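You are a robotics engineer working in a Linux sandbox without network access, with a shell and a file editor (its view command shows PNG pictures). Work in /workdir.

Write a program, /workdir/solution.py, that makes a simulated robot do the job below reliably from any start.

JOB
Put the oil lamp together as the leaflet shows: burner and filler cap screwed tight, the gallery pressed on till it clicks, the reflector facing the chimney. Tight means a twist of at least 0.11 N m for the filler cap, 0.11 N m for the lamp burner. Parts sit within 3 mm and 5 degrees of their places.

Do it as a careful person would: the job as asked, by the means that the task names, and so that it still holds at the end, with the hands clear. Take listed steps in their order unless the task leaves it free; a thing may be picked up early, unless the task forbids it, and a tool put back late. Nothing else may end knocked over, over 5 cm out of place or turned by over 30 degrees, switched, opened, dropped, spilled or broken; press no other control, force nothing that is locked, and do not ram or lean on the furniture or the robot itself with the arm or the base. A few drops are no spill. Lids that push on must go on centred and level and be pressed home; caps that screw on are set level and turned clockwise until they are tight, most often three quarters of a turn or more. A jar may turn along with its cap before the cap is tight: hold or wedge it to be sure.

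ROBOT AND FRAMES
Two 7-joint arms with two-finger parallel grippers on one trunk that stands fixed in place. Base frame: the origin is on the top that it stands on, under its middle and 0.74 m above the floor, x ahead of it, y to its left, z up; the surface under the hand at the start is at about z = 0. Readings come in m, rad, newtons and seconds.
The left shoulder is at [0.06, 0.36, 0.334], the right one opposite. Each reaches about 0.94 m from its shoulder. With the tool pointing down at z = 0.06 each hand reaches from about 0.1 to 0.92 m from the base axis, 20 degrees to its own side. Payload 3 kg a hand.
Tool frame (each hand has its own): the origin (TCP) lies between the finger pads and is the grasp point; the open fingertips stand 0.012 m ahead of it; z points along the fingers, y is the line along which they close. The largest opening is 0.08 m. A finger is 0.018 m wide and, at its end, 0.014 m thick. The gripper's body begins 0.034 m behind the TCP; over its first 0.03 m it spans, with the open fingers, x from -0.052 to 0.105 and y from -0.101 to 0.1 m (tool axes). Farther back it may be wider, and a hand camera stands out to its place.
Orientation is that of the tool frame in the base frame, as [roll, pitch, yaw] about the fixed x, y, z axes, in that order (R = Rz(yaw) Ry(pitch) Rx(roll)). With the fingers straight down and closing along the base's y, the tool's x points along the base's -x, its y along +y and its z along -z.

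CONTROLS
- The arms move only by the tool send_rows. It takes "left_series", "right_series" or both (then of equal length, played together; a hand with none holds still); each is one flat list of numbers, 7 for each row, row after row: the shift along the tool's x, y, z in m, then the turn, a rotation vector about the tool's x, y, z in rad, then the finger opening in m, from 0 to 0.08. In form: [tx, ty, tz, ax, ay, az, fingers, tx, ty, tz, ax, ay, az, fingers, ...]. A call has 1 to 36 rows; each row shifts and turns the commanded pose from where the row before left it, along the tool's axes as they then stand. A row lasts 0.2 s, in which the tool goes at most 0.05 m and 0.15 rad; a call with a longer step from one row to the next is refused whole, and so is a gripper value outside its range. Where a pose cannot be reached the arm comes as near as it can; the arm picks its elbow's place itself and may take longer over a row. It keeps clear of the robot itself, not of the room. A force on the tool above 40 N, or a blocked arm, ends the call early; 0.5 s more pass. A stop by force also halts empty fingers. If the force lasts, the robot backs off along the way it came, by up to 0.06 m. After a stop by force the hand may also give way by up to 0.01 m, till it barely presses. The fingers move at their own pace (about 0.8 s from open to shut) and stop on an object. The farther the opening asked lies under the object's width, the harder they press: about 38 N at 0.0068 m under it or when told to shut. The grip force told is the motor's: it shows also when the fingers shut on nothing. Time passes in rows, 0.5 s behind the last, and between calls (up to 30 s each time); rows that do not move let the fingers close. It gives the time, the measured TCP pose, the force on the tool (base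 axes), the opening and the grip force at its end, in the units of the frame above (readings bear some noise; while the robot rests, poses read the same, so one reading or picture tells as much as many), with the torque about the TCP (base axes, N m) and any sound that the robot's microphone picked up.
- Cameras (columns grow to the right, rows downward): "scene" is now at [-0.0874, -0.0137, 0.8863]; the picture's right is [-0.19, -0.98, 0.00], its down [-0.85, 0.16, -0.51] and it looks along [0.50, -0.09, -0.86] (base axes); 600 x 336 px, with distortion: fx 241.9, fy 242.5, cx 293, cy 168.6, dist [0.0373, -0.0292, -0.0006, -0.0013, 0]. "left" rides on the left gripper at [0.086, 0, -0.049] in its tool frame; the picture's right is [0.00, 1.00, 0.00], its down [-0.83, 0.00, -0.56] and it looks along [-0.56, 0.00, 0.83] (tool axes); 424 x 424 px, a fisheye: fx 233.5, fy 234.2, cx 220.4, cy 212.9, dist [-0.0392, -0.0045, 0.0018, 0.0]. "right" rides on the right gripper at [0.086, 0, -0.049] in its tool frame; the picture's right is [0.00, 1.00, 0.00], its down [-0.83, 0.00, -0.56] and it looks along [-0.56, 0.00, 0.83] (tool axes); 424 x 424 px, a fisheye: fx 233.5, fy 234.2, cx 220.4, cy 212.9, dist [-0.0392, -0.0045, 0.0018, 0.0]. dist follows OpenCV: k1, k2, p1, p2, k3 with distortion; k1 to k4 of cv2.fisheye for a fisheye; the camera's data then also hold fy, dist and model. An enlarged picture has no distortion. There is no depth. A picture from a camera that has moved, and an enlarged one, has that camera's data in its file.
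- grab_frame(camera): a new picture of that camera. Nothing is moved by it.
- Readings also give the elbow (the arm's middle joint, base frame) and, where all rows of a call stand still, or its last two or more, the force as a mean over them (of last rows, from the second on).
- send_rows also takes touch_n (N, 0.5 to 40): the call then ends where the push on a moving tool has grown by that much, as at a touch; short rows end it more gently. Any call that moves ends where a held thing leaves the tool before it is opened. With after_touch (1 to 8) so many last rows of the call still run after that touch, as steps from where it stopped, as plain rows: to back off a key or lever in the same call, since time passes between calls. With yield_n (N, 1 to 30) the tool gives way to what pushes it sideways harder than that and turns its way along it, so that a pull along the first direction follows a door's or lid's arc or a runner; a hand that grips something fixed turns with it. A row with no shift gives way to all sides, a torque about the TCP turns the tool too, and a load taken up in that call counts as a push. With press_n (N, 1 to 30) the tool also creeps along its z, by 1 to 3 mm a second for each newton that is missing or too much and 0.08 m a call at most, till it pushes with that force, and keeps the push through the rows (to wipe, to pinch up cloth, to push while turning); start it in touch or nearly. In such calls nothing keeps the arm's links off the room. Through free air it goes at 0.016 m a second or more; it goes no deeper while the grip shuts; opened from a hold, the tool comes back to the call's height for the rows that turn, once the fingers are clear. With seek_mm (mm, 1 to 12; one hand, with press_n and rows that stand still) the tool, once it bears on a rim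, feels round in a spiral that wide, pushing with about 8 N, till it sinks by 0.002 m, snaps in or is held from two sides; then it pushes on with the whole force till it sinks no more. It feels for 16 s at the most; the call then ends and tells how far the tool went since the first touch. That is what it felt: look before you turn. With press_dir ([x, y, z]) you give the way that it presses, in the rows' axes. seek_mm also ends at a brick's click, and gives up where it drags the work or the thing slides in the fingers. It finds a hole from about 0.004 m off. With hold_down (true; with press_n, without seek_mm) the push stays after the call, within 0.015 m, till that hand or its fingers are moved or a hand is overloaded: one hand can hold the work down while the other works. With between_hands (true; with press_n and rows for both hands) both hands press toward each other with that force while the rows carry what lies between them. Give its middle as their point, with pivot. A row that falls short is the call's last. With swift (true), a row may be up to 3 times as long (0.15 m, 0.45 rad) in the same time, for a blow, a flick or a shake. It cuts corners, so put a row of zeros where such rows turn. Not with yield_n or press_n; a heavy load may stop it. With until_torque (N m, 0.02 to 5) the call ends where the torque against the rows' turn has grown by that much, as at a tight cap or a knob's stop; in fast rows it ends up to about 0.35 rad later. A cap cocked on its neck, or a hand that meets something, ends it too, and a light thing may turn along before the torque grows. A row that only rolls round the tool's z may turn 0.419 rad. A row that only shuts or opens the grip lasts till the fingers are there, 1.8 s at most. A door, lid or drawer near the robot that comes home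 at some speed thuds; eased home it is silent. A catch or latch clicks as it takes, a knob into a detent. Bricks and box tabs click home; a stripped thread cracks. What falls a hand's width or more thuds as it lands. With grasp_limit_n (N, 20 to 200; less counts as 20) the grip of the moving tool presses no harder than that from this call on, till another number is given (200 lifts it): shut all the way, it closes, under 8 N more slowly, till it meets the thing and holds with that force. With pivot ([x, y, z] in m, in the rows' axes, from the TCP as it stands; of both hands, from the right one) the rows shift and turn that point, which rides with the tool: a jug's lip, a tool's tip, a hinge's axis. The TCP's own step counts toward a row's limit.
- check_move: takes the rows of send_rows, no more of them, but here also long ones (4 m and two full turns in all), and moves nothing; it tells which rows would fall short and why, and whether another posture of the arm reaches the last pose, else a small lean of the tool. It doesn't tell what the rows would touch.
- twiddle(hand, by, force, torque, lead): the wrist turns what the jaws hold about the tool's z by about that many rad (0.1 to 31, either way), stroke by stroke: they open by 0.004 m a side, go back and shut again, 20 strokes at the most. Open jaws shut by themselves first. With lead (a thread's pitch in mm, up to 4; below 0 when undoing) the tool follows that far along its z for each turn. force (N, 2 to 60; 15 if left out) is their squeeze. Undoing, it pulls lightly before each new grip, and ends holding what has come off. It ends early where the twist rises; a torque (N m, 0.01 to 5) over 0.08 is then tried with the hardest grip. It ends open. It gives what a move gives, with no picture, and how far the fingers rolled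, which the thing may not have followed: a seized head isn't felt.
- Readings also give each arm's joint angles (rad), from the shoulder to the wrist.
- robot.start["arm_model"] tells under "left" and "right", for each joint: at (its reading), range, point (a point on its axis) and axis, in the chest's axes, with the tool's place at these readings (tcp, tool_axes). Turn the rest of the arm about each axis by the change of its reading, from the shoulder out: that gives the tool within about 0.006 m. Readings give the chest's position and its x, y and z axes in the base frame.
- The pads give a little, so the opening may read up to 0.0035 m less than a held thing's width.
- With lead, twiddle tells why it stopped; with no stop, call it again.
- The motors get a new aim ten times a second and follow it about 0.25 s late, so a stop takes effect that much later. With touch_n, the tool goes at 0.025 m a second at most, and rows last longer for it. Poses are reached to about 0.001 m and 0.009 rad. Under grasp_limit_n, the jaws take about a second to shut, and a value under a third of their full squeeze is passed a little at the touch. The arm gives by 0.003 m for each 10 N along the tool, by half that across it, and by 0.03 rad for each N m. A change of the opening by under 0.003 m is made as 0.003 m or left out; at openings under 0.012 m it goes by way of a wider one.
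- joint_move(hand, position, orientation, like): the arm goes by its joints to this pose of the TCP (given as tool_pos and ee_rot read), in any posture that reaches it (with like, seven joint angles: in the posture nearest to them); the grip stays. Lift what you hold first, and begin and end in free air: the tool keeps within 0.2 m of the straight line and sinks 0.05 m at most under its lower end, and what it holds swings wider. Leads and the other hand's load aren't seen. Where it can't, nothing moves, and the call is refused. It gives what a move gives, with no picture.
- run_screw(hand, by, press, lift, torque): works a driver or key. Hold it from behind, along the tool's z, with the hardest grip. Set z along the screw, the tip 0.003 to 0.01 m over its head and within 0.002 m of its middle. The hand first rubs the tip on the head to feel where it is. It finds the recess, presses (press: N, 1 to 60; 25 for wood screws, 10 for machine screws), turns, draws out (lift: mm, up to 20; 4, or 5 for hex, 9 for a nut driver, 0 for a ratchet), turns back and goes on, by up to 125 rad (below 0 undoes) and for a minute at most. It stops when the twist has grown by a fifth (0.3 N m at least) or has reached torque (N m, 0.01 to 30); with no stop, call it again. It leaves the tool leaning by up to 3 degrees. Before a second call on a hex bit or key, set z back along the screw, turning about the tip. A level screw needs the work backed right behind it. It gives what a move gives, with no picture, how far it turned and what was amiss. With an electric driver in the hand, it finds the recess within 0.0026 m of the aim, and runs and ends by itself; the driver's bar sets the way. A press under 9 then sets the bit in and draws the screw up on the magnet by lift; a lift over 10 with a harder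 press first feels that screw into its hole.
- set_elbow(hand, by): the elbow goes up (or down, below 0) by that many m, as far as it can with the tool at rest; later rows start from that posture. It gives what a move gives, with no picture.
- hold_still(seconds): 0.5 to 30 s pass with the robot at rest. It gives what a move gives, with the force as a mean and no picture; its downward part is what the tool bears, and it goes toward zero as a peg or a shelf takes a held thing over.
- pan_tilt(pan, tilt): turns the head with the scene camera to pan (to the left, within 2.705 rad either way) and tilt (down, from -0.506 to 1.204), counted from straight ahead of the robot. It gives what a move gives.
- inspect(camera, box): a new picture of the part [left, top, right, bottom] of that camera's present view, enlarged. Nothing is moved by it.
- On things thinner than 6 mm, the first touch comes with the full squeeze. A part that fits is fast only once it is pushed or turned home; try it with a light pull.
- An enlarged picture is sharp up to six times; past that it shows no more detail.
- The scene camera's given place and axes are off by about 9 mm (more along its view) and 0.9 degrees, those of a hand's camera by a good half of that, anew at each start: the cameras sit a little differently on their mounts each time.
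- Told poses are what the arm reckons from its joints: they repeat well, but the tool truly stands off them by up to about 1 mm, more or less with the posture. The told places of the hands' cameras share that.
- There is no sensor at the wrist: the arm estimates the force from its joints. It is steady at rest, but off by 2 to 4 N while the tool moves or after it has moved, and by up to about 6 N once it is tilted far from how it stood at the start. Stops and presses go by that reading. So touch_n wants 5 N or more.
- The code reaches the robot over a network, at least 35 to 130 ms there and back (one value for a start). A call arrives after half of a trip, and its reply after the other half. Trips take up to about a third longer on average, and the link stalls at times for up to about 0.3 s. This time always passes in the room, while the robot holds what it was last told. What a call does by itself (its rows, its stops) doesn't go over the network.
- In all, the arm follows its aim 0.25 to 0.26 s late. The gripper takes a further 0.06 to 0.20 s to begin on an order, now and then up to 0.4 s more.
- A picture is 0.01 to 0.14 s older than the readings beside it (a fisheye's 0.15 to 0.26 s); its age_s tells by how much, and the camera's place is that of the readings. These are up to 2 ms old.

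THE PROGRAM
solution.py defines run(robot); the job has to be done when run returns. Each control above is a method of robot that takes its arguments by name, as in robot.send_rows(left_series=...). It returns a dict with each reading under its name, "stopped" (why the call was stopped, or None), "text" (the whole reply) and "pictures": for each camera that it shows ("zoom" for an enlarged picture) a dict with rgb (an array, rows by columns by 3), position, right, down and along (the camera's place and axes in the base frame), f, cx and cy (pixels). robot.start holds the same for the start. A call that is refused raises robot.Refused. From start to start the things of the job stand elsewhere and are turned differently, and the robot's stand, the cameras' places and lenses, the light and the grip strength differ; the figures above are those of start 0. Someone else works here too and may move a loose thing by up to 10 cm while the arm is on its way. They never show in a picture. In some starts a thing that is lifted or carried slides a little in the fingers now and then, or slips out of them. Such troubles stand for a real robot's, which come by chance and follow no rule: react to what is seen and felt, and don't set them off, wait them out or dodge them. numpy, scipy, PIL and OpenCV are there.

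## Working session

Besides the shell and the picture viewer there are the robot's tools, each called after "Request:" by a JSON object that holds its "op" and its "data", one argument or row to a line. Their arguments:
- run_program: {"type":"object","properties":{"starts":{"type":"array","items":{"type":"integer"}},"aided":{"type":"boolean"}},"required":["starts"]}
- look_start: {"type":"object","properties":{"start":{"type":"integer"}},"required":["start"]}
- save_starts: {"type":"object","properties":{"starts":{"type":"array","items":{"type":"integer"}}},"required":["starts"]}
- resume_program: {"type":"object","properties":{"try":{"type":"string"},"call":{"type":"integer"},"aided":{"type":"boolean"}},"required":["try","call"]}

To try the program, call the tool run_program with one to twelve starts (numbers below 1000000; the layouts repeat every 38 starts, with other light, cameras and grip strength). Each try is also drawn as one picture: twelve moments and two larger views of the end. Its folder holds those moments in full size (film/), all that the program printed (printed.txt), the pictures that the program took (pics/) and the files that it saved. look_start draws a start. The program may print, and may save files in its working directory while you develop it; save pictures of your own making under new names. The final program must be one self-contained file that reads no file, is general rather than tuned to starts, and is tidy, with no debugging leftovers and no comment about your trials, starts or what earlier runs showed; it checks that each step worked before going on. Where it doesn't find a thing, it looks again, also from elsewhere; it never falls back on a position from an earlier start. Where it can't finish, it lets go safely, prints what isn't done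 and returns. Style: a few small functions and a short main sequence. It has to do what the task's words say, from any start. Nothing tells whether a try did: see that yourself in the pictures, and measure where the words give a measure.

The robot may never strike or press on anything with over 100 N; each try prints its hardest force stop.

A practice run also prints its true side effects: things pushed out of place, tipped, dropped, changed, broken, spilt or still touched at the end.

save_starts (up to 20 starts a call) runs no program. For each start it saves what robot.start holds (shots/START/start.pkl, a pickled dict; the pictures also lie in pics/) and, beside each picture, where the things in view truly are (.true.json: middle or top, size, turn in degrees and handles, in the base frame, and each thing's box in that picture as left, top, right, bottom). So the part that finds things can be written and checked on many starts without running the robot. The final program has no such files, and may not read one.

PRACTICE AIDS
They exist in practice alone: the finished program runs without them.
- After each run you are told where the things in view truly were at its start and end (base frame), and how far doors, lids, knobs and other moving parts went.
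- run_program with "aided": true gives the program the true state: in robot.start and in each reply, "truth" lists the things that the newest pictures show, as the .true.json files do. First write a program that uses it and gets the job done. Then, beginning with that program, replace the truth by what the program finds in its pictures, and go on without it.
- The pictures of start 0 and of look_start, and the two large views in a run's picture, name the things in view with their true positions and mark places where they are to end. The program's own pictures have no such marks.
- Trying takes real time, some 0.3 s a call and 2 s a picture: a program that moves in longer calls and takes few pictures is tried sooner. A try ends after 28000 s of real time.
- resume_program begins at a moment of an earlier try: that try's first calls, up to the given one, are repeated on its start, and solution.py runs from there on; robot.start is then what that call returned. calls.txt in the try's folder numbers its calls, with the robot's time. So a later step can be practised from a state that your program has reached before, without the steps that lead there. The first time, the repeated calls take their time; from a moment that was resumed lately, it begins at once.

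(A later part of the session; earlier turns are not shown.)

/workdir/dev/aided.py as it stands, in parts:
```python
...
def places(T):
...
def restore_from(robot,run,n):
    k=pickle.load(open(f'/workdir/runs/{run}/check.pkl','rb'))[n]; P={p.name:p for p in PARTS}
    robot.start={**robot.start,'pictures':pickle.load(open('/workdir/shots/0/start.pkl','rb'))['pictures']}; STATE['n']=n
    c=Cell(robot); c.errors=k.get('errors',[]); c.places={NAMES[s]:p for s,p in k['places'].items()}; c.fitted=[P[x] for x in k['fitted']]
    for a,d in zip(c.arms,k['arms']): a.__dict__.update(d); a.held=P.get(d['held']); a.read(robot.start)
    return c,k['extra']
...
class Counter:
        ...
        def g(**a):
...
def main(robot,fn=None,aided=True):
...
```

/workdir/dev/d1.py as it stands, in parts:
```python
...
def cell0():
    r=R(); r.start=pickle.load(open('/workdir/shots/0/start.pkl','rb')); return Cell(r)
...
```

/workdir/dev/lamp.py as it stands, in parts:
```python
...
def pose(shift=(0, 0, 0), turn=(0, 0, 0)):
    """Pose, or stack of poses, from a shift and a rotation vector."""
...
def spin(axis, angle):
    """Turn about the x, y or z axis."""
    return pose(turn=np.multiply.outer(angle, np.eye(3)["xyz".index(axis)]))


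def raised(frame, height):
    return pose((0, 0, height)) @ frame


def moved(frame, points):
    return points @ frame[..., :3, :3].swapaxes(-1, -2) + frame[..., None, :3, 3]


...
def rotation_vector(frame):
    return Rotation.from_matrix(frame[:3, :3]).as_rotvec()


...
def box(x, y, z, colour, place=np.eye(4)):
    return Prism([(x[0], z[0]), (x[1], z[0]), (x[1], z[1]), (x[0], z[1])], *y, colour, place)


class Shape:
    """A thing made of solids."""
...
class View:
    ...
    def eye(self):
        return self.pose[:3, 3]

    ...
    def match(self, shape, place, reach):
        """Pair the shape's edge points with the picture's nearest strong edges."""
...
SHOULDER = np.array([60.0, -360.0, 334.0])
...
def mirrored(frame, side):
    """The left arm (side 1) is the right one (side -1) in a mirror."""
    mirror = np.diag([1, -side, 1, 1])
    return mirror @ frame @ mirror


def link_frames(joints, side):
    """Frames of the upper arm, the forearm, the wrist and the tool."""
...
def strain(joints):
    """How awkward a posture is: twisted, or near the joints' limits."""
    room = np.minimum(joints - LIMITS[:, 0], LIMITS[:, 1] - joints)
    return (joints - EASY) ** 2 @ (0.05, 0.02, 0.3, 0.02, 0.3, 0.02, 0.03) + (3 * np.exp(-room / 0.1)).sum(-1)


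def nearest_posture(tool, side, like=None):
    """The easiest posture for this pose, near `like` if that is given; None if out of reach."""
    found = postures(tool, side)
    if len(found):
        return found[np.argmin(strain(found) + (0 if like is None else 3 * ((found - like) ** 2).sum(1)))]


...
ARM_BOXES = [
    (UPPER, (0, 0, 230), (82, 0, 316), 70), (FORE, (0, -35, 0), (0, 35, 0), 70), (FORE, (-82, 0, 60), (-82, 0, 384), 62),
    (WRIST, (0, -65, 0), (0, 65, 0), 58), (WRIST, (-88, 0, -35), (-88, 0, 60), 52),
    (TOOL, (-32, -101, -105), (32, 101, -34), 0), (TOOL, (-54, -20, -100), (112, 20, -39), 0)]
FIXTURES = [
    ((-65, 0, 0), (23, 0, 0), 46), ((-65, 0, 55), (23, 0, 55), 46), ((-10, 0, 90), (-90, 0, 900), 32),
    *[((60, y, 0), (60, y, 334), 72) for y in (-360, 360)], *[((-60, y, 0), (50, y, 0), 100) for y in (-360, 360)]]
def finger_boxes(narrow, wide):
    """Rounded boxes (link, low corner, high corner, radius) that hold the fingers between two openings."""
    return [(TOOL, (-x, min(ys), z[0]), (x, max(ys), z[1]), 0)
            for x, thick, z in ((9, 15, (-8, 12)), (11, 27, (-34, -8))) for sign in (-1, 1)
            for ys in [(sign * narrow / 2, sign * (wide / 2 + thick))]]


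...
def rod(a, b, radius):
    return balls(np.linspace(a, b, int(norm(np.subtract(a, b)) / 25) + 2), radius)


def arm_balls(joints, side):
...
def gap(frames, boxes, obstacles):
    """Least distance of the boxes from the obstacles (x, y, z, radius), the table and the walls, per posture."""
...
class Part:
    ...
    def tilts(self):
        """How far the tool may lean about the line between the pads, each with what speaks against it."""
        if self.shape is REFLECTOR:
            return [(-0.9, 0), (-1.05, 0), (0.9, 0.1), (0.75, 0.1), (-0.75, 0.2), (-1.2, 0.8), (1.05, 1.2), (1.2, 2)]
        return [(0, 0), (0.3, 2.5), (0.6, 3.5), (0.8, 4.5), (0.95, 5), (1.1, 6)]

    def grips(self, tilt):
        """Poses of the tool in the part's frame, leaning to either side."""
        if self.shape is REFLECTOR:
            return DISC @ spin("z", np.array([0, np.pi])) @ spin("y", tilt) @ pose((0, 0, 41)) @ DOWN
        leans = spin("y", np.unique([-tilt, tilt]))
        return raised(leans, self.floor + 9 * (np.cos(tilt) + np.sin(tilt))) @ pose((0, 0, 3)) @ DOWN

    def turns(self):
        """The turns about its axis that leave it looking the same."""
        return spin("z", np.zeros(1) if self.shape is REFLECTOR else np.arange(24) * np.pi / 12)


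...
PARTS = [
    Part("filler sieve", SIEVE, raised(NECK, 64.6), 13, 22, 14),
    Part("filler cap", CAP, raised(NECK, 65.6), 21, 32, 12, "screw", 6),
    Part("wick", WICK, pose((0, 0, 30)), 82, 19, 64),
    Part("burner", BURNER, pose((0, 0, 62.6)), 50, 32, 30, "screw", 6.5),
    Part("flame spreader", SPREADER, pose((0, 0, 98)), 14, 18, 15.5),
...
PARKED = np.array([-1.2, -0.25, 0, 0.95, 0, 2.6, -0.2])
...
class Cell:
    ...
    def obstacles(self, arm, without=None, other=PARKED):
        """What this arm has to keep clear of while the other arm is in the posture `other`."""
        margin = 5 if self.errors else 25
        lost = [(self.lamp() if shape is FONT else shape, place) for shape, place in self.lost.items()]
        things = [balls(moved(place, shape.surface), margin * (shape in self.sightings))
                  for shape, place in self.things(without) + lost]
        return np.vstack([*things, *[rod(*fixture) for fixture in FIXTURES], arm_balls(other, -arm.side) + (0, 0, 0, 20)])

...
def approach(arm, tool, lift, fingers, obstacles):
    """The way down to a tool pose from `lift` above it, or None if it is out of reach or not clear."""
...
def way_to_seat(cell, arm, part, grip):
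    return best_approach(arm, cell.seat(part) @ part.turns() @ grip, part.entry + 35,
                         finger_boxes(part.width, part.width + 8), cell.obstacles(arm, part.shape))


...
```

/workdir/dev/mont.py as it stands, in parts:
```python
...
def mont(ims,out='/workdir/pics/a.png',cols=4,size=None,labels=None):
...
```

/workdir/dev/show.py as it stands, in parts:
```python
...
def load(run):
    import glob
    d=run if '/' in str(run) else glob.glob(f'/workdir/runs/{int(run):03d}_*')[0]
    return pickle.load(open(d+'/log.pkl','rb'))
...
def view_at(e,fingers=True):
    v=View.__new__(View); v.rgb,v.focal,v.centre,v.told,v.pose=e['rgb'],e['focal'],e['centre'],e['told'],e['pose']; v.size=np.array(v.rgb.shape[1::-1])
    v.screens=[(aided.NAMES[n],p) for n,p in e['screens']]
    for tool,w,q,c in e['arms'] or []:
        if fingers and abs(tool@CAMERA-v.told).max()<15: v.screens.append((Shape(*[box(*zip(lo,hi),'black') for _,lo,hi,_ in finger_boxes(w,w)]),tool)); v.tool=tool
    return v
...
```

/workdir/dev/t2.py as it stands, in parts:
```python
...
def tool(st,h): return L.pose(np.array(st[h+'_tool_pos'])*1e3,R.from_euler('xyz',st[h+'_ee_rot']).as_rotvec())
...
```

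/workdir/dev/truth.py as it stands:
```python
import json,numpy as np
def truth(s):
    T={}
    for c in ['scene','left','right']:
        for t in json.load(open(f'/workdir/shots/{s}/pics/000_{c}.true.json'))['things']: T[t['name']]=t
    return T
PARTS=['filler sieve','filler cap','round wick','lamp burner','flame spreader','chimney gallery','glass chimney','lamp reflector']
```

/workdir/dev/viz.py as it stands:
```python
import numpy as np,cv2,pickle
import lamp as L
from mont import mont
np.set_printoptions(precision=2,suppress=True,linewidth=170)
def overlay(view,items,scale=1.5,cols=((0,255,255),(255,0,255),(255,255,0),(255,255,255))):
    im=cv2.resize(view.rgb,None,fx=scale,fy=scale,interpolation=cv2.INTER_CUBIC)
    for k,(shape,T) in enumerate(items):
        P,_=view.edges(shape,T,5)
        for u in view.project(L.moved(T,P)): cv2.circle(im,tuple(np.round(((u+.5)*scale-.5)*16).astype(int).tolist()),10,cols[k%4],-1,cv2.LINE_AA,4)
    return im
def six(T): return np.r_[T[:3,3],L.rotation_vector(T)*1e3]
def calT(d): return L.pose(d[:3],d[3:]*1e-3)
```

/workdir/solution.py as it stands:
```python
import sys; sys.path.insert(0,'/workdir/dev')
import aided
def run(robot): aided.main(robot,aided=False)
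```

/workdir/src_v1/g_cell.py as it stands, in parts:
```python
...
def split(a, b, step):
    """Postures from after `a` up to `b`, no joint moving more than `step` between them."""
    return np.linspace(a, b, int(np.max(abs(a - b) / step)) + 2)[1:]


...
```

View /workdir/pics/a.png

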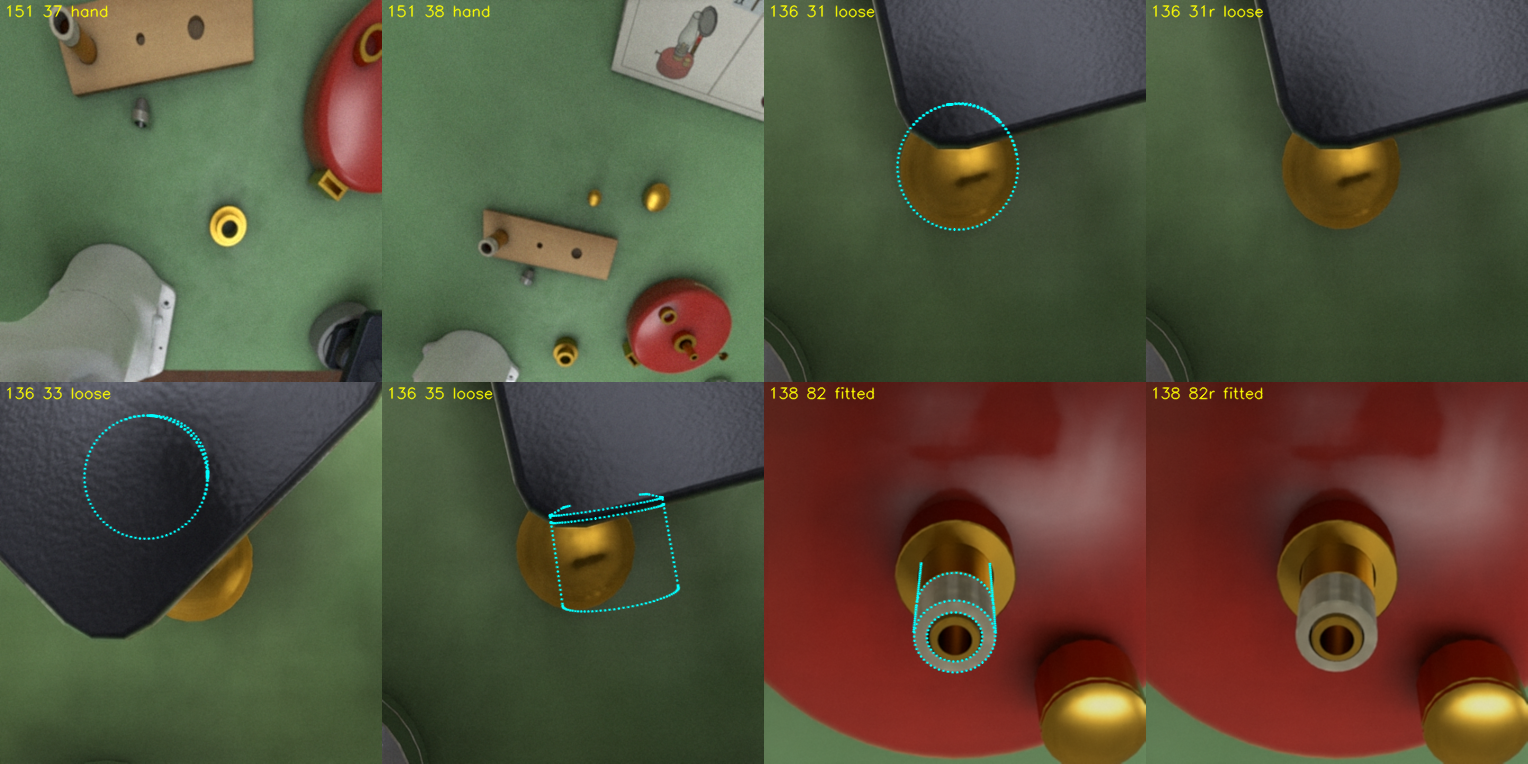

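```bash
cd /workdir/dev && cat > x1.py <<'E'
from aided import *
def exp(robot):
    cell,_=restore_from(robot,'021_start140',50); part=PARTS[0]; opts=[]
    for tilt,pen in part.tilts():
        for arm,grip in product(cell.arms,part.grips(tilt)):
            obs=cell.obstacles(arm,part.shape)
            put=way_to_seat(cell,arm,part,grip)
            for t in cell.places[part.shape]@part.turns()@grip:
                w=approach(arm,t,60,finger_boxes(part.width,44),obs)
                if w: opts.append((w.cost+pen+(put.cost if put else 99),tilt,arm,w))
    opts.sort(key=lambda o:o[0])
    for c,tilt,arm,w in opts[:40]:
        out=[]
        for T in (raised(w.tool,60),w.tool):
            s=inv(arm.tool)@T
            r=robot.check_move(**{arm.name+'_series':[*map(float,s[:3,3]/1000),*map(float,rotation_vector(s)),.04]}); out.append(r['text'][:420])
        print(round(c,2),tilt,arm.name,w.hover,nearest_posture(w.tool,arm.side),w.tool[:3,2],w.tool[:3,0]); print('   ',out[0]); print('   ',out[1])
    c,tilt,arm,w=opts[0]; T=raised(w.tool,60)
    try: robot.joint_move(hand=arm.name,position=(T[:3,3]/1000).tolist(),like=w.hover.tolist(),orientation=Rotation.from_matrix(T[:3,:3]).as_euler('xyz').tolist())
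    except robot.Refused as e: print(e)
def run(robot): main(robot,exp,aided=False)
E
printf "import sys; sys.path.insert(0,'/workdir/dev')\nfrom x1 import run\n" > ../solution.py
```

```text
(no output)
```

Request:
{"op": "resume_program", "data": {
  "try": "021_start140",
  "call": 50,
  "aided": true
}}

```text
start 140: the program ran to its end; ended at 90 s after 11 calls; force stops 0; side effects: none; picture: runs/022_start140/film.png
truly, at the start (base frame, m): oil lamp font middle [0.207, 0.157, 0.056], turned 156.0 degrees; filler sieve middle [0.198, 0.316, 0.011], turned 82.0 degrees; round wick middle [0.388, 0.413, 0.045], turned -68.0 degrees; flame spreader middle [0.305, 0.362, 0.014], turned 45.0 degrees; glass chimney middle [0.155, -0.186, 0.075], turned 38.0 degrees; lamp reflector middle [0.442, -0.123, 0.097], turned -73.0 degrees; filler cap middle [0.426, 0.084, 0.013], turned 148.0 degrees; lamp burner middle [0.255, 0.442, 0.022], turned 33.0 degrees; chimney gallery middle [0.175, -0.01, 0.013], turned -105.0 degrees; lamp leaflet middle [0.611, 0.166, 0.133], turned -89.0 degrees; lamp parts rack middle [0.414, 0.348, 0.008], turned -68.0 degrees; slotted block middle [0.445, -0.122, 0.018], turned -73.0 degrees
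truly, at the end (base frame, m): oil lamp font middle [0.207, 0.157, 0.056], turned 156.0 degrees; filler sieve middle [0.198, 0.316, 0.011], turned 82.0 degrees; round wick middle [0.388, 0.413, 0.045], turned -68.0 degrees; flame spreader middle [0.305, 0.362, 0.014], turned 45.0 degrees; glass chimney middle [0.155, -0.186, 0.075], turned 38.0 degrees; lamp reflector middle [0.442, -0.123, 0.097], turned -73.0 degrees; filler cap middle [0.426, 0.084, 0.013], turned 148.0 degrees; lamp burner middle [0.255, 0.442, 0.022], turned 33.0 degrees; chimney gallery middle [0.175, -0.01, 0.013], turned -105.0 degrees; lamp parts rack middle [0.414, 0.348, 0.008], turned -68.0 degrees; slotted block middle [0.445, -0.122, 0.018], turned -73.0 degrees; lamp leaflet middle [0.611, 0.166, 0.133], turned -89.0 degrees
 0.134 m and 0.157
    left hand would fall short: row 1 (row 1: the arm would meet the robot's body; short by 0.084 m and 0.087
    left hand would fall short: row 1 (row 1: the arm would meet the robot's body; short by 0.185 m and 0.192
    left hand would fall short: row 1 (row 1: the arm would meet the robot's body; short by 0.261 m and 0.925
    left hand would fall short: row 1 (row 1: the arm would meet the robot's body; short by 0.314 m and 1.03 r
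    left hand would fall short: row 1 (row 1: the arm would meet the robot's body; short by 0.235 m and 0.157
    left hand would fall short: row 1 (row 1: the arm would meet the robot's body; short by 0.309 m and 0.192
    left hand would fall short: row 1 (row 1: the arm would meet the robot's body; short by 0.244 m and 0.663
    left hand would fall short: row 1 (row 1: the arm would meet the robot's body; short by 0.303 m and 0.785
real 28 cpu 7 calls 61
```

```bash
cd /workdir/runs && cut -c1-440 $(ls -d 022*)/out.txt | head -60; tail -3 022*/out.txt
```

```text
9.64 0.95 left [ 0.51  0.06 -0.58  2.93  0.43  1.11  0.05] [ 0.22  0.34 -0.23  2.86  0.58  0.95 -0.1 ] [-0.7  -0.41 -0.58] [-0.5  -0.29  0.81]
    left hand would fall short: row 1 (row 1: the arm would meet the robot's body; short by 0.073 m and 0.087 rad; no clear posture reaches the last pose from here; it does with the tool turned by [0.0, 0.209, -0.157] rad about the base axes)
    left hand would fall short: row 1 (row 1: the arm would meet the robot's body; short by 0.134 m and 0.157 rad; another posture of the arm reaches the last pose)
10.41 0.95 left [ 0.01  0.01 -0.22  2.99  0.53  1.07  0.08] [ 0.33  0.35 -0.41  2.88  0.82  1.   -0.18] [-0.58 -0.58 -0.58] [-0.41 -0.41  0.81]
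    left hand would fall short: row 1 (row 1: the arm would meet the robot's body; short by 0.084 m and 0.087 rad; no clear posture reaches the last pose from here; it does with the tool turned by [-0.105, 0.419, -0.297] rad about the base axes)
    left hand would fall short: row 1 (row 1: the arm would meet the robot's body; short by 0.185 m and 0.192 rad; no clear posture reaches the last pose from here; it does with the tool turned by [-0.105, 0.419, -0.297] rad about the base axes)
13.97 0.3 left [ 0.39  0.2  -0.51  2.85 -2.64 -0.45 -0.09] [ 0.05  0.41 -0.28  2.85 -2.31 -0.27 -0.54] [-0.26 -0.15 -0.96] [ 0.83  0.48 -0.3 ]
    left hand would fall short: row 1 (row 1: the arm would meet the robot's body; short by 0.261 m and 0.925 rad; no clear posture reaches the last pose from here; it does with the tool turned by [0.209, 0.122, -0.07] rad about the base axes)
    left hand would fall short: row 1 (row 1: the arm would meet the robot's body; short by 0.314 m and 1.03 rad; no clear posture reaches the last pose from here; it does with the tool turned by [0.209, 0.122, -0.07] rad about the base axes)
14.64 0.3 left [-1.12  0.47  1.34  2.86  2.56 -0.46 -1.82] [-0.64  0.52  0.89  2.85  2.33 -0.27 -1.58] [-0.26 -0.15 -0.96] [-0.83 -0.48  0.3 ]
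    left hand would fall short: row 1 (row 1: the arm would meet the robot's body; short by 0.235 m and 0.157 rad; no clear posture reaches the last pose from here; it does with the tool turned by [0.209, 0.122, -0.07] rad about the base axes)
    left hand would fall short: row 1 (row 1: the arm would meet the robot's body; short by 0.309 m and 0.192 rad; no clear posture reaches the last pose from here; it does with the tool turned by [0.209, 0.122, -0.07] rad about the base axes)
14.65 0.3 left [ 0.1   0.21  0.6   2.84  2.64 -0.46 -2.99] [ 0.43  0.42  0.38  2.85  2.27 -0.3  -2.51] [-0.15  0.26 -0.96] [-0.48  0.83  0.3 ]
    left hand would fall short: row 1 (row 1: the arm would meet the robot's body; short by 0.244 m and 0.663 rad; no clear posture reaches the last pose from here; it does with the tool turned by [-0.122, 0.209, 0.07] rad about the base axes)
    left hand would fall short: row 1 (row 1: the arm would meet the robot's body; short by 0.303 m and 0.785 rad; no clear posture reaches the last pose from here; it does with the tool turned by [-0.122, 0.209, 0.07] rad about the base axes)
it found no way there; nothing moved
    left hand would fall short: row 1 (row 1: the arm would meet the robot's body; short by 0.244 m and 0.663 rad; no clear posture reaches the last pose from here; it does with the tool turned by [-0.122, 0.209, 0.07] rad about the base axes)
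    left hand would fall short: row 1 (row 1: the arm would meet the robot's body; short by 0.303 m and 0.785 rad; no clear posture reaches the last pose from here; it does with the tool turned by [-0.122, 0.209, 0.07] rad about the base axes)
it found no way there; nothing moved
```

```bash
cd /workdir/dev && cat t7.py && cat > x2.py <<'E'
from d1 import *
import truth
from aided import *
c=cell0(); c.places=places(truth.truth(26)); part=PARTS[0]; arm=c.arms[1]
obs=c.obstacles(arm,part.shape); nf=len(np.vstack([rod(*f) for f in FIXTURES])); no=len(arm_balls(PARKED,1))
groups=dict(things=obs[:-nf-no],fix=obs[-nf-no:-no],other=obs[-no:])
for tilt,pen in part.tilts()[:3]:
  for grip in part.grips(tilt):
    rows=[]
    for t in c.places[part.shape]@part.turns()@grip:
        low=nearest_posture(t,arm.side); hov=None if low is None else nearest_posture(raised(t,60),arm.side,low)
        if hov is None: continue
        fr=link_frames(np.linspace(low,hov,5),arm.side); g={k:round(gap(fr,ARM_BOXES,o).min()) for k,o in groups.items()}
        rows.append((min(g.values()),g,t[:3,2],t[:3,0],low))
    rows.sort(key=lambda r:-r[0]); print(tilt,len(rows)); [print('  ',*r) for r in rows[:3]]
E
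python3 x2.py
```

```text
"""offline planner check"""
import aided,truth,sys,time,pickle
from aided import *
class R:
    class Refused(Exception): pass
for s in eval(sys.argv[1]):
    r=R(); r.start=pickle.load(open(f'/workdir/shots/{s}/start.pkl','rb')); c=Cell(r); W=places(truth.truth(s)); t=time.time()
    for sh,p in W.items(): c.sighted(sh,p)
    c.measured(FONT,W[FONT]); out=[]
    for a in c.arms:
        out.append([round(viewpoint(c,a,W[FONT][:3,3],o,ro)[6],1).item() for o,ro in (((20, -60, -270), -2.6), ((-30, 60, -180), -1.3), ((-30, 60, -270), 0), ((20, -60, -180), 1.3))])
    for p in PARTS:
        if p.shape in c.places:
            try:
                a,w=choose_grip(c,p); put=way_to_seat(c,a,p,inv(c.places[p.shape])@w.tool); out.append(f"{a.name[0]}{np.arccos(min(1,-w.tool[2,2])):.1f}/{w.cost:.1f}/{put.cost:.1f}"); a.tool=put.tool
            except Trouble: out.append('FAIL '+p.name)
        c.forget(p.shape); c.fitted.append(p)
        if p.fastening=='screw':
            try: a,w,arc=choose_arc(c,p); out.append(f"[{a.name[0]}{arc:.1f}]")
            except Trouble: out.append('FAILARC')
    print(s,*out,round(time.time()-t),flush=True)
0 24
   -60 {'things': 5, 'fix': -30, 'other': -60} [ 0.  0. -1.] [-0.14 -0.99 -0.  ] [ 1.33  0.86  0.05  1.59 -0.05  0.69 -0.03]
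   -60 {'things': 6, 'fix': -30, 'other': -60} [-0.  0. -1.] [ 0.12 -0.99 -0.  ] [ 1.33  0.86  0.05  1.59 -0.05  0.69 -0.29]
   -60 {'things': 6, 'fix': -11, 'other': -60} [-0.  0. -1.] [ 0.37 -0.93 -0.  ] [ 1.33  0.86  0.05  1.59 -0.05  0.69 -0.55]
0.3 24
   -3 {'things': 0, 'fix': 26, 'other': -3} [-0.18  0.24 -0.96] [ 0.57 -0.76 -0.3 ] [ 1.09  0.84  0.28  1.75  0.1   0.4  -1.04]
   -12 {'things': 0, 'fix': 1, 'other': -12} [-0.11  0.27 -0.96] [ 0.36 -0.89 -0.3 ] [ 1.13  0.82  0.24  1.79  0.05  0.3  -0.73]
   -14 {'things': 0, 'fix': 29, 'other': -14} [-0.23  0.18 -0.96] [ 0.75 -0.59 -0.3 ] [ 1.05  0.86  0.31  1.7   0.1   0.51 -1.32]
0.3 24
   -12 {'things': 2, 'fix': 1, 'other': -12} [-0.11  0.27 -0.96] [-0.36  0.89  0.3 ] [ 0.72  0.99  0.65  1.74 -0.78  0.43 -3.33]
   -34 {'things': 3, 'fix': -21, 'other': -34} [-0.04  0.29 -0.96] [-0.12  0.95  0.3 ] [ 1.    0.85  0.35  1.8  -0.45  0.27 -3.22]
   -34 {'things': 0, 'fix': -21, 'other': -34} [-0.23  0.18 -0.96] [-0.75  0.59  0.3 ] [1.26 0.83 0.09 1.68 0.41 0.54 1.64]
0.6 19
   -2 {'things': -2, 'fix': -2, 'other': -2} [-0.21  0.52 -0.83] [ 0.31 -0.77 -0.56] [ 0.78  0.95  0.58  1.91 -0.04 -0.03 -0.87]
   -2 {'things': -2, 'fix': -2, 'other': -2} [-0.34  0.45 -0.83] [ 0.5  -0.66 -0.56] [ 0.7   0.98  0.66  1.85  0.09  0.17 -1.26]
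   -2 {'things': -2, 'fix': -2, 'other': -2} [-0.44  0.35 -0.83] [ 0.65 -0.51 -0.56] [ 0.73  0.98  0.63  1.75  0.19  0.41 -1.57]
0.6 19
   -4 {'things': 0, 'fix': 9, 'other': -4} [-0.34  0.45 -0.83] [-0.5   0.66  0.56] [0.85 0.9  0.54 1.82 0.52 0.22 1.57]
   -7 {'things': 0, 'fix': 15, 'other': -7} [-0.21  0.52 -0.83] [-0.31  0.77  0.56] [0.95 0.88 0.5  1.84 0.77 0.03 1.61]
   -9 {'things': 0, 'fix': 4, 'other': -9} [-0.52  0.22 -0.83] [-0.76  0.32  0.56] [0.92 0.93 0.42 1.61 0.43 0.69 1.23]
```

```bash
cd /workdir/dev && cat > x3.py <<'E'
from aided import *
import glob,re
num=lambda s:np.array(s.split(),float)
ref=[];ok=[]
for f in glob.glob('/workdir/runs/0[12]*/out.txt'):
    for l in open(f):
        m=re.match(r'  REFUSED (\w+) \[(.*?)\]',l)
        if m: ref.append((m[1],tuple(num(m[2])),f[-16:-8]))
        m=re.match(r'[\w ]+ (left|right) cost .*?\[(.*?)\]',l)
        if m: ok.append((m[1],tuple(num(m[2])),f[-16:-8]))
ref=sorted(set(ref),key=lambda r:r[2]); R={r[1] for r in ref}; ok=[o for o in set(ok) if o[1] not in R]
def gaps(name,q):
    side=1 if name=='left' else -1; fr=link_frames(np.array([q]),side)
    own=np.vstack([rod(*f) for f in FIXTURES[3:] if f[0][1]*side>0]); post=np.vstack([rod(*f) for f in FIXTURES[:3]])
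    sh=mirrored(pose(SHOULDER)@spin('z',q[0]),side); shb=np.vstack([rod(*moved(sh,np.array([(0,0,z),(0,y,0)])),58) for y in(-75,75) for z in (-130,130)])
    B=ARM_BOXES[2:]
    return [[int(gap(fr,[b],o)[0]) for b in B] for o in (own,shb)],int(gap(fr,ARM_BOXES,post)[0]),int(gap(fr,ARM_BOXES,arm_balls(PARKED,-side))[0]),fr[3,0,:3,3].round()
for n,q,f in ref:
    g=gaps(n,q)
    if g[3][2]<400: print('REF',f,n,np.array(q),*g)
for n,q,f in ok+[('left',(0.22,0.34,-0.23,2.86,0.58,0.95,-0.1),'low1')]:
    g=gaps(n,q)
    if min(min(g[0][0]),min(g[0][1]),g[1],g[2])<35: print('ok ',f,n,np.array(q),*g)
print(gaps('left',(0.33,0.35,-0.41,2.88,0.82,1.,-0.18)))
E
python3 x3.py
```

```text
REF _start49 left [ 0.23 -0.11  0.98  3.01 -2.69 -0.21 -0.58] [[50, 50, 18, 37, 15], [29, 49, -33, 45, 28]] 50 50 [ 78. 218.  86.]
REF _start49 right [ 1.16  0.48  0.36  2.28  0.04  0.16 -0.64] [[50, 50, 50, 50, 50], [50, 50, 50, 50, 50]] 12 32 [ 72. 218.  86.]
REF start117 left [ 0.19 -0.16  0.6   2.42 -0.37  2.05  0.28] [[50, 50, 50, 50, 50], [50, 50, 50, 50, 50]] 50 50 [283. 253. 329.]
REF start117 right [ 1.08  0.55  0.34  2.12  0.09  0.27 -0.82] [[50, 50, 50, 50, 50], [50, 50, 50, 50, 50]] 50 27 [142. 254.  90.]
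REF start117 left [-1.    0.89  1.42  2.93 -0.85  1.38  0.76] [[50, 50, 50, 50, 11], [36, 20, 50, 50, 19]] 50 50 [142. 252.  89.]
REF start117 right [ 1.01 -0.09 -0.    2.65 -0.    0.59  1.17] [[50, 50, 50, 50, 50], [50, 50, 50, 50, 50]] 50 50 [283.  -4. 173.]
REF start117 left [-1.21  1.29  2.25  2.71 -0.2   2.09  0.99] [[50, 50, 50, 50, 50], [50, 50, 50, 28, 11]] 50 50 [139. 252. 348.]
REF start125 left [ 1.41  0.04 -0.25  2.59 -1.22  0.3  -0.04] [[50, 50, 50, 50, 50], [50, 50, 50, 50, 50]] 50 50 [230. -80. 161.]
REF start125 left [ 1.69  0.21 -0.6   2.84 -2.66 -0.46 -0.16] [[50, 50, 50, 19, 28], [50, 50, 50, 46, 50]] 50 50 [ 76. 217.  88.]
REF start140 left [-0.37  0.02  0.17  2.98  0.53  1.07  0.09] [[50, 50, 50, 13, 45], [50, 50, 50, 50, 50]] 50 50 [202. 316.  88.]
REF start140 left [-1.12  0.47  1.34  2.86  2.56 -0.46 -1.82] [[50, 50, 50, 8, 16], [50, 50, 25, 39, 16]] 50 50 [201. 316.  87.]
REF start140 left [ 0.18  0.01 -0.33  2.96  0.47  1.11  0.08] [[50, 50, 50, 24, 41], [50, 50, 50, 50, 50]] 50 50 [202. 315.  94.]
REF start140 left [ 0.51  0.06 -0.58  2.93  0.43  1.11  0.05] [[50, 50, 50, 38, 39], [50, 50, 50, 50, 50]] 50 50 [201. 317.  88.]
REF start140 left [ 0.01  0.01 -0.22  2.99  0.53  1.07  0.08] [[50, 50, 50, 11, 41], [50, 50, 50, 50, 50]] 50 50 [199. 318.  89.]
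REF start140 left [-1.11  0.47  1.34  2.86  2.56 -0.46 -1.81] [[50, 50, 50, 7, 17], [50, 50, 25, 38, 17]] 50 50 [200. 314.  87.]
REF start140 left [ 0.18  0.01 -0.33  2.96  0.47  1.1   0.08] [[50, 50, 50, 25, 42], [50, 50, 50, 50, 50]] 50 50 [203. 316.  93.]
ok  _start48 right [1.24 0.39 0.17 2.23 0.16 1.1  0.26] [[50, 50, 50, 50, 50], [50, 50, 50, 50, 50]] 30 50 [94. 63. 87.]
ok  start138 right [ 1.03  0.64  0.31  1.88  0.09  0.44 -0.92] [[50, 50, 50, 50, 50], [50, 50, 50, 50, 50]] 50 32 [211. 299. 106.]
ok  _start62 left [1.21 0.42 0.32 2.27 0.27 0.6  0.96] [[50, 50, 50, 50, 50], [50, 50, 50, 50, 50]] 29 30 [  49. -151.   76.]
ok  start133 left [ 1.19  0.32  0.15  2.46 -0.13  0.37 -1.94] [[50, 50, 50, 50, 50], [50, 50, 50, 50, 50]] 26 50 [ 160. -107.   72.]
ok  start117 right [ 1.23  0.35  0.34  2.25  0.04  0.82 -2.66] [[50, 50, 50, 50, 50], [50, 50, 50, 50, 50]] 15 43 [ 40. 127. 104.]
ok  start136 left [0.81 0.33 0.43 2.46 0.63 0.98 0.48] [[50, 50, 50, 50, 50], [50, 50, 50, 50, 50]] 27 50 [ 87. -24.  86.]
ok  start133 right [ 1.03  0.42  0.43  2.32  0.08  0.2  -0.77] [[50, 50, 50, 50, 50], [50, 50, 50, 50, 50]] 26 50 [106. 205. 105.]
ok  start136 left [1.19 0.28 0.19 2.42 0.33 0.98 0.34] [[50, 50, 50, 50, 50], [50, 50, 50, 50, 50]] 9 50 [ 83. -25.  87.]
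ok  start136 right [1.01 0.29 0.31 2.43 0.42 0.92 0.46] [[50, 50, 50, 50, 50], [50, 50, 50, 50, 50]] 17 50 [97. 36. 87.]
ok  _start62 right [1.19 0.41 0.24 2.22 0.34 1.02 0.46] [[50, 50, 50, 50, 50], [50, 50, 50, 50, 50]] 22 50 [65. 92. 86.]
ok  start138 right [1.19 0.42 0.25 2.2  0.3  1.04 0.44] [[50, 50, 50, 50, 50], [50, 50, 50, 50, 50]] 23 44 [64. 94. 87.]
ok  _start60 right [1.17 0.33 0.22 2.34 0.2  1.04 0.29] [[50, 50, 50, 50, 50], [50, 50, 50, 50, 50]] 24 50 [92. 37. 86.]
ok  _start62 left [ 1.46  0.46  0.14  2.13 -0.08  1.16  0.03] [[50, 50, 50, 50, 50], [50, 50, 50, 50, 50]] 17 26 [ 50. -81.  78.]
ok  _start62 right [0.76 0.25 0.43 2.57 0.67 0.97 0.42] [[50, 50, 50, 50, 50], [50, 50, 50, 50, 50]] 29 50 [ 94. -13.  88.]
ok  _start60 right [ 1.23  0.28  0.14  2.4  -0.09  0.47 -1.26] [[50, 50, 50, 50, 50], [50, 50, 50, 50, 50]] 31 50 [155. 129. 102.]
ok  start133 left [-0.66  0.04 -0.63  2.96  0.04  1.1  -0.02] [[50, 50, 50, 50, 9], [50, 50, 50, 50, 19]] 50 50 [ 92. 470.  88.]
ok  _start62 right [ 1.04  0.63  0.29  1.91  0.05  0.39 -0.73] [[50, 50, 50, 50, 50], [50, 50, 50, 50, 50]] 50 34 [217. 295. 104.]
ok  _start74 left [ 0.56 -0.03 -0.47  2.94 -0.04  1.18  0.  ] [[50, 50, 50, 50, 18], [50, 50, 50, 50, 26]] 50 50 [184. 352. 105.]
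ok  _start48 right [ 1.45  0.44  0.11  2.19 -0.09  0.52 -0.1 ] [[50, 50, 50, 50, 50], [50, 50, 50, 50, 50]] 20 40 [ 62. 196.  84.]
ok  start138 right [0.87 0.24 0.33 2.56 0.67 1.   0.39] [[50, 50, 50, 50, 50], [50, 50, 50, 50, 50]] 28 50 [ 93. -14.  90.]
ok  start136 left [0.81 0.32 0.43 2.46 0.63 0.98 0.47] [[50, 50, 50, 50, 50], [50, 50, 50, 50, 50]] 29 50 [ 88. -25.  88.]
ok  start138 right [ 1.03  0.64  0.3   1.88  0.09  0.44 -0.92] [[50, 50, 50, 50, 50], [50, 50, 50, 50, 50]] 50 34 [218. 297. 105.]
ok  _start60 left [ 1.13  0.32  0.26  2.47 -0.22  0.37 -3.15] [[50, 50, 50, 50, 50], [50, 50, 50, 50, 50]] 6 50 [ 129. -110.   73.]
ok  start117 right [ 1.32  0.42  0.16  2.22 -0.13  0.51 -2.61] [[50, 50, 50, 50, 50], [50, 50, 50, 50, 50]] 31 33 [104. 187.  87.]
ok  start136 left [1.18 0.28 0.19 2.42 0.33 0.98 0.34] [[50, 50, 50, 50, 50], [50, 50, 50, 50, 50]] 12 50 [ 87. -25.  87.]
ok  _start64 right [1.11 1.23 0.21 0.78 0.38 1.7  0.79] [[50, 50, 50, 50, 50], [50, 50, 50, 50, 50]] 50 26 [197. 318.  91.]
ok  _start48 right [1.25 0.39 0.16 2.23 0.16 1.1  0.25] [[50, 50, 50, 50, 50], [50, 50, 50, 50, 50]] 31 50 [95. 63. 86.]
ok  _start48 right [ 0.92  0.36  0.44  2.4  -0.35  0.44 -3.26] [[50, 50, 50, 50, 50], [50, 50, 50, 50, 50]] 28 50 [141. 127.  81.]
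ok  _start48 right [ 1.51  0.17 -0.15  2.6  -0.74  0.81 -0.49] [[50, 50, 50, 50, 50], [50, 50, 50, 50, 50]] 27 50 [201. -17.  90.]
ok  start138 left [1.13 0.42 0.4  2.32 0.31 0.48 1.23] [[50, 50, 50, 50, 50], [50, 50, 50, 50, 50]] 18 40 [  50. -153.   74.]
ok  low1 left [ 0.22  0.34 -0.23  2.86  0.58  0.95 -0.1 ] [[50, 50, 50, 20, 5], [50, 50, 50, 20, 5]] 5 5 [196. 319.  27.]
([[50, 50, 50, 13, 7], [50, 50, 50, 22, 7]], 7, 7, array([202., 317.,  29.]))
```

```bash
cd /workdir/dev && cat > x1.py <<'E'
from aided import *
def exp(robot):
    cell,_=restore_from(robot,'021_start140',50); part=PARTS[0]; arm=cell.arms[1]
    obs=cell.obstacles(arm,part.shape); nf=len(np.vstack([rod(*f) for f in FIXTURES])); no=len(arm_balls(PARKED,1))
    groups=dict(things=obs[:-nf-no],fix=obs[-nf-no:-no],other=obs[-no:]-(0,0,0,20)); print(cell.arms[0].joints,arm.joints)
    rows=[]
    for tilt in (0,.15,.3,.45,.6,.8,.95,1.1):
      for grip in part.grips(tilt):
        for t in cell.places[part.shape]@part.turns()@grip:
            low=nearest_posture(t,arm.side); hov=None if low is None else nearest_posture(raised(t,60),arm.side,low)
            if hov is None: continue
            fr=link_frames(np.linspace(low,hov,5),arm.side); g={k:round(gap(fr,ARM_BOXES,o).min()) for k,o in groups.items()}
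            if g['things']>-3 and g['other']>-25 and g['fix']>-15: rows.append((tilt,g,t,low))
    for tilt,g,t,low in rows:
        out=[]
        for T in (raised(t,60),t):
            s=inv(arm.tool)@T
            x=robot.check_move(**{arm.name+'_series':[*map(float,s[:3,3]/1000),*map(float,rotation_vector(s)),.04]})['text']
            out.append('OK' if 'short' not in x else ('alt' if 'another posture' in x else 'NO')+':'+x.split('row 1:')[1].split(';')[0][-22:])
        print(tilt,*g.values(),t[:3,2],t[:3,0],low,round(strain(low),1),*out)
    print(x)
def run(robot): main(robot,exp,aided=False)
E
printf "import sys; sys.path.insert(0,'/workdir/dev')\nfrom x1 import run\n" > ../solution.py
```

```text
(no output)
```

Request:
{"op": "resume_program", "data": {
  "try": "021_start140",
  "call": 50,
  "aided": true
}}

```text
start 140: the program ran to its end; ended at 94 s after 96 calls; force stops 0; side effects: none; picture: runs/023_start140/film.png
truly, at the start (base frame, m): oil lamp font middle [0.207, 0.157, 0.056], turned 156.0 degrees; filler sieve middle [0.198, 0.316, 0.011], turned 82.0 degrees; round wick middle [0.388, 0.413, 0.045], turned -68.0 degrees; flame spreader middle [0.305, 0.362, 0.014], turned 45.0 degrees; glass chimney middle [0.155, -0.186, 0.075], turned 38.0 degrees; lamp reflector middle [0.442, -0.123, 0.097], turned -73.0 degrees; filler cap middle [0.426, 0.084, 0.013], turned 148.0 degrees; lamp burner middle [0.255, 0.442, 0.022], turned 33.0 degrees; chimney gallery middle [0.175, -0.01, 0.013], turned -105.0 degrees; lamp leaflet middle [0.611, 0.166, 0.133], turned -89.0 degrees; lamp parts rack middle [0.414, 0.348, 0.008], turned -68.0 degrees; slotted block middle [0.445, -0.122, 0.018], turned -73.0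 degrees
truly, at the end (base frame, m): oil lamp font middle [0.207, 0.157, 0.056], turned 156.0 degrees; filler sieve middle [0.198, 0.316, 0.011], turned 82.0 degrees; round wick middle [0.388, 0.413, 0.045], turned -68.0 degrees; flame spreader middle [0.305, 0.362, 0.014], turned 45.0 degrees; glass chimney middle [0.155, -0.186, 0.075], turned 38.0 degrees; lamp reflector middle [0.442, -0.123, 0.097], turned -73.0 degrees; filler cap middle [0.426, 0.084, 0.013], turned 148.0 degrees; lamp burner middle [0.255, 0.442, 0.022], turned 33.0 degrees; chimney gallery middle [0.175, -0.01, 0.013], turned -105.0 degrees; lamp parts rack middle [0.414, 0.348, 0.008], turned -68.0 degrees; slotted block middle [0.445, -0.122, 0.018], turned -73.0 degrees; lamp leaflet middle [0.611, 0.166, 0.133], turned -89.0 degrees
real 76 cpu 2 calls 146
```

```bash
cd /workdir/runs && cut -c1-240 $(ls -d 023*)/out.txt | head -80
```

```text
[-1.17 -0.25 -0.02  0.95 -0.01  2.6  -0.19] [ 1.28  0.05  0.04  2.45 -0.    0.64  1.32]
0.15 0 8 -11 [-0.07  0.13 -0.99] [ 0.49 -0.86 -0.15] [ 1.23  0.83  0.14  1.69 -0.    0.51 -0.78] 0.1 NO: meet the robot's body NO: meet the robot's body
0.15 0 22 -7 [-0.11  0.11 -0.99] [ 0.7  -0.7  -0.15] [ 1.19  0.85  0.17  1.66 -0.    0.56 -1.05] 0.1 NO:uld meet the other arm NO: meet the robot's body
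0.15 0 20 -8 [-0.13  0.07 -0.99] [ 0.86 -0.49 -0.15] [ 1.18  0.86  0.19  1.63 -0.    0.62 -1.32] 0.1 NO:uld meet the other arm NO: meet the robot's body
0.15 0 16 -16 [-0.14  0.04 -0.99] [ 0.96 -0.26 -0.15] [ 1.17  0.87  0.2   1.59  0.    0.69 -1.58] 0.1 NO:uld meet the other arm NO: meet the robot's body
0.15 0 10 -24 [-0.15  0.   -0.99] [ 0.99 -0.   -0.15] [ 1.19  0.89  0.19  1.55  0.    0.75 -1.83] 0.1 NO: meet the robot's body NO: meet the robot's body
0.3 0 -10 -3 [-0.08  0.29 -0.96] [ 0.25 -0.92 -0.3 ] [ 1.17  0.82  0.19  1.81  0.05  0.27 -0.59] 0.1 NO: meet the robot's body NO: meet the robot's body
0.3 0 15 20 [-0.15  0.26 -0.96] [ 0.48 -0.83 -0.3 ] [ 1.09  0.84  0.28  1.77  0.05  0.35 -0.88] 0.1 NO: meet the robot's body NO: meet the robot's body
0.3 0 29 11 [-0.21  0.21 -0.96] [ 0.68 -0.68 -0.3 ] [ 1.06  0.85  0.3   1.72  0.1   0.45 -1.19] 0.1 OK OK
0.3 0 31 -1 [-0.26  0.15 -0.96] [ 0.83 -0.48 -0.3 ] [ 1.05  0.87  0.31  1.66  0.1   0.57 -1.46] 0.1 OK OK
0.3 0 29 -13 [-0.29  0.08 -0.96] [ 0.92 -0.25 -0.3 ] [ 1.07  0.9   0.3   1.59  0.11  0.7  -1.71] 0.1 OK OK
0.3 2 -10 -3 [-0.08  0.29 -0.96] [-0.25  0.92  0.3 ] [ 0.83  0.92  0.52  1.77 -0.66  0.35 -3.26] 0.5 NO:uld meet the other arm NO: meet the robot's body
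0.3 5 -6 -24 [-0.15  0.26 -0.96] [-0.48  0.83  0.3 ] [ 1.62  0.84 -0.28  1.71  0.87  0.51  1.76] 0.6 NO:uld meet the other arm NO: meet the robot's body
0.3 0 -14 -15 [-0.21  0.21 -0.96] [-0.68  0.68  0.3 ] [ 1.37  0.82 -0.02  1.7   0.56  0.52  1.67] 0.4 NO:uld meet the other arm NO: meet the robot's body
0.45 0 -4 3 [-0.11  0.42 -0.9 ] [ 0.23 -0.87 -0.43] [ 1.03  0.85  0.34  1.88  0.04  0.07 -0.66] 0.1 NO: meet the robot's body NO: meet the robot's body
0.45 0 15 15 [-0.22  0.38 -0.9 ] [ 0.45 -0.78 -0.43] [ 0.92  0.88  0.45  1.83  0.09  0.2  -1.01] 0.1 NO: meet the robot's body OK
0.45 0 15 15 [-0.31  0.31 -0.9 ] [ 0.64 -0.64 -0.43] [ 0.89  0.9   0.48  1.77  0.14  0.36 -1.32] 0.1 OK OK
0.45 0 15 10 [-0.38  0.22 -0.9 ] [ 0.78 -0.45 -0.43] [ 0.92  0.91  0.44  1.68  0.2   0.55 -1.6 ] 0.1 OK OK
0.45 0 15 -3 [-0.42  0.11 -0.9 ] [ 0.87 -0.23 -0.43] [ 0.97  0.93  0.38  1.57  0.22  0.74 -1.84] 0.1 OK OK
0.45 0 15 -13 [-0.43  0.   -0.9 ] [ 0.9  -0.   -0.43] [ 1.01  0.97  0.34  1.44  0.18  0.92 -2.03] 0.1 alt:uld meet the other arm alt:uld meet the other arm
0.45 0 -12 -16 [-0.43  0.   -0.9 ] [-0.9   0.    0.43] [1.05 0.96 0.29 1.44 0.24 0.92 1.08] 0.2 OK NO: meet the robot's body
0.45 0 -4 3 [-0.11  0.42 -0.9 ] [-0.23  0.87  0.43] [ 0.8   0.94  0.51  1.83 -0.71  0.14 -3.24] 0.5 NO:uld meet the other arm NO: meet the robot's body
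0.45 0 9 -4 [-0.22  0.38 -0.9 ] [-0.45  0.78  0.43] [1.27 0.81 0.12 1.78 0.78 0.31 1.66] 0.4 NO: meet the robot's body NO: meet the robot's body
0.45 0 -6 1 [-0.31  0.31 -0.9 ] [-0.64  0.64  0.43] [1.07 0.84 0.29 1.75 0.48 0.41 1.6 ] 0.3 OK NO: meet the robot's body
0.45 0 -12 -5 [-0.38  0.22 -0.9 ] [-0.78  0.45  0.43] [1.02 0.88 0.33 1.67 0.36 0.57 1.45] 0.2 OK NO: meet the robot's body
0.45 0 -10 -9 [-0.42  0.11 -0.9 ] [-0.87  0.23  0.43] [1.05 0.91 0.28 1.56 0.33 0.75 1.24] 0.2 OK NO: meet the robot's body
0.6 -2 -2 -2 [-0.28  0.49 -0.83] [ 0.41 -0.71 -0.56] [ 0.73  0.97  0.64  1.88  0.04  0.07 -1.1 ] 0.2 NO: meet the robot's body alt: meet the robot's body
0.6 -2 -2 -2 [-0.4   0.4  -0.83] [ 0.58 -0.58 -0.56] [ 0.7   0.98  0.66  1.8   0.14  0.29 -1.43] 0.2 OK OK
0.6 -2 -2 -2 [-0.49  0.28 -0.83] [ 0.71 -0.41 -0.56] [ 0.78  0.97  0.58  1.68  0.26  0.54 -1.72] 0.2 OK OK
0.6 -2 -2 -2 [-0.55  0.15 -0.83] [ 0.8  -0.21 -0.56] [ 0.87  0.99  0.48  1.54  0.28  0.79 -1.93] 0.2 OK OK
0.6 -2 -2 -2 [-0.56  0.   -0.83] [ 0.83 -0.   -0.56] [ 0.95  1.04  0.4   1.37  0.25  1.02 -2.1 ] 0.2 alt:uld meet the other arm alt:uld meet the other arm
0.6 -2 -2 -3 [-0.55 -0.15 -0.83] [ 0.8   0.21 -0.56] [ 1.04  1.11  0.32  1.17  0.21  1.25 -2.27] 0.2 alt:uld meet the other arm alt:uld meet the other arm
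0.6 -2 -2 -17 [-0.49 -0.28 -0.83] [ 0.71  0.41 -0.56] [ 1.13  1.22  0.24  0.92  0.17  1.47 -2.45] 0.2 NO:uld meet the other arm alt:uld meet the other arm
0.6 0 1 6 [-0.56  0.   -0.83] [-0.83  0.    0.56] [0.99 1.02 0.34 1.36 0.31 1.03 1.01] 0.2 OK NO: meet the robot's body
0.6 0 7 -5 [-0.55 -0.15 -0.83] [-0.8  -0.21  0.56] [1.08 1.1  0.25 1.16 0.28 1.26 0.84] 0.2 OK NO: meet the robot's body
0.6 13 20 -19 [-0.49 -0.28 -0.83] [-0.71 -0.41  0.56] [1.18 1.21 0.15 0.92 0.25 1.48 0.66] 0.2 NO: meet the robot's body NO: meet the robot's body
0.6 0 15 18 [-0.28  0.49 -0.83] [-0.41  0.71  0.56] [0.89 0.89 0.52 1.84 0.62 0.12 1.6 ] 0.4 NO: meet the robot's body NO: meet the robot's body
0.6 0 4 11 [-0.4   0.4  -0.83] [-0.58  0.58  0.56] [0.84 0.91 0.53 1.78 0.46 0.33 1.5 ] 0.3 OK NO: meet the robot's body
0.6 0 2 9 [-0.49  0.28 -0.83] [-0.71  0.41  0.56] [0.87 0.93 0.48 1.67 0.41 0.57 1.33] 0.3 OK NO: meet the robot's body
0.6 0 4 11 [-0.55  0.15 -0.83] [-0.8   0.21  0.56] [0.94 0.96 0.38 1.53 0.4  0.81 1.15] 0.2 OK NO: meet the robot's body
0.8 0 17 17 [-0.72  0.   -0.7 ] [-0.7   0.    0.72] [0.93 1.12 0.39 1.24 0.41 1.19 0.94] 0.2 OK OK
0.8 0 17 17 [-0.69 -0.19 -0.7 ] [-0.67 -0.18  0.72] [1.05 1.27 0.29 0.9  0.35 1.5  0.83] 0.2 OK OK
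0.8 0 17 17 [-0.51  0.51 -0.7 ] [-0.49  0.49  0.72] [0.58 1.08 0.79 1.8  0.4  0.27 1.37] 0.4 OK OK
0.8 0 17 17 [-0.62  0.36 -0.7 ] [-0.6   0.35  0.72] [0.72 1.01 0.61 1.66 0.53 0.61 1.15] 0.3 OK OK
0.8 0 17 17 [-0.69  0.19 -0.7 ] [-0.67  0.18  0.72] [0.83 1.04 0.49 1.47 0.47 0.91 1.05] 0.3 OK OK
0.95 0 7 7 [-0.81  0.   -0.58] [-0.58  0.    0.81] [0.94 1.2  0.36 1.12 0.52 1.34 0.9 ] 0.3 OK OK
0.95 0 7 7 [-0.58  0.58 -0.58] [-0.41  0.41  0.81] [0.45 1.2  0.91 1.8  0.45 0.27 1.21] 0.5 OK OK
0.95 0 7 7 [-0.7   0.41 -0.58] [-0.5   0.29  0.81] [0.64 1.09 0.69 1.63 0.59 0.66 1.04] 0.4 OK OK
0.95 0 7 7 [-0.79  0.21 -0.58] [-0.56  0.15  0.81] [0.79 1.11 0.51 1.42 0.56 1.   0.97] 0.3 OK OK
every row is in reach
```

```bash
cd /workdir/dev && cat > x4.py <<'E'
from show import *
POST=Shape(box((-60,68),(-25,25),(60,95),'black'))
ims=[]
for r,idx in (('021_start136',(30,31,32,33,34,36)),('021_start151',(34,37))):
    LOG,T=load('/workdir/runs/'+r)
    for i in idx:
        v=view_at(LOG[i]); v.screens=[]; ims.append(overlay(v,[(POST,np.eye(4))],.9))
mont(ims,cols=4)
E
python3 x4.py
```

```text
(no output)
```

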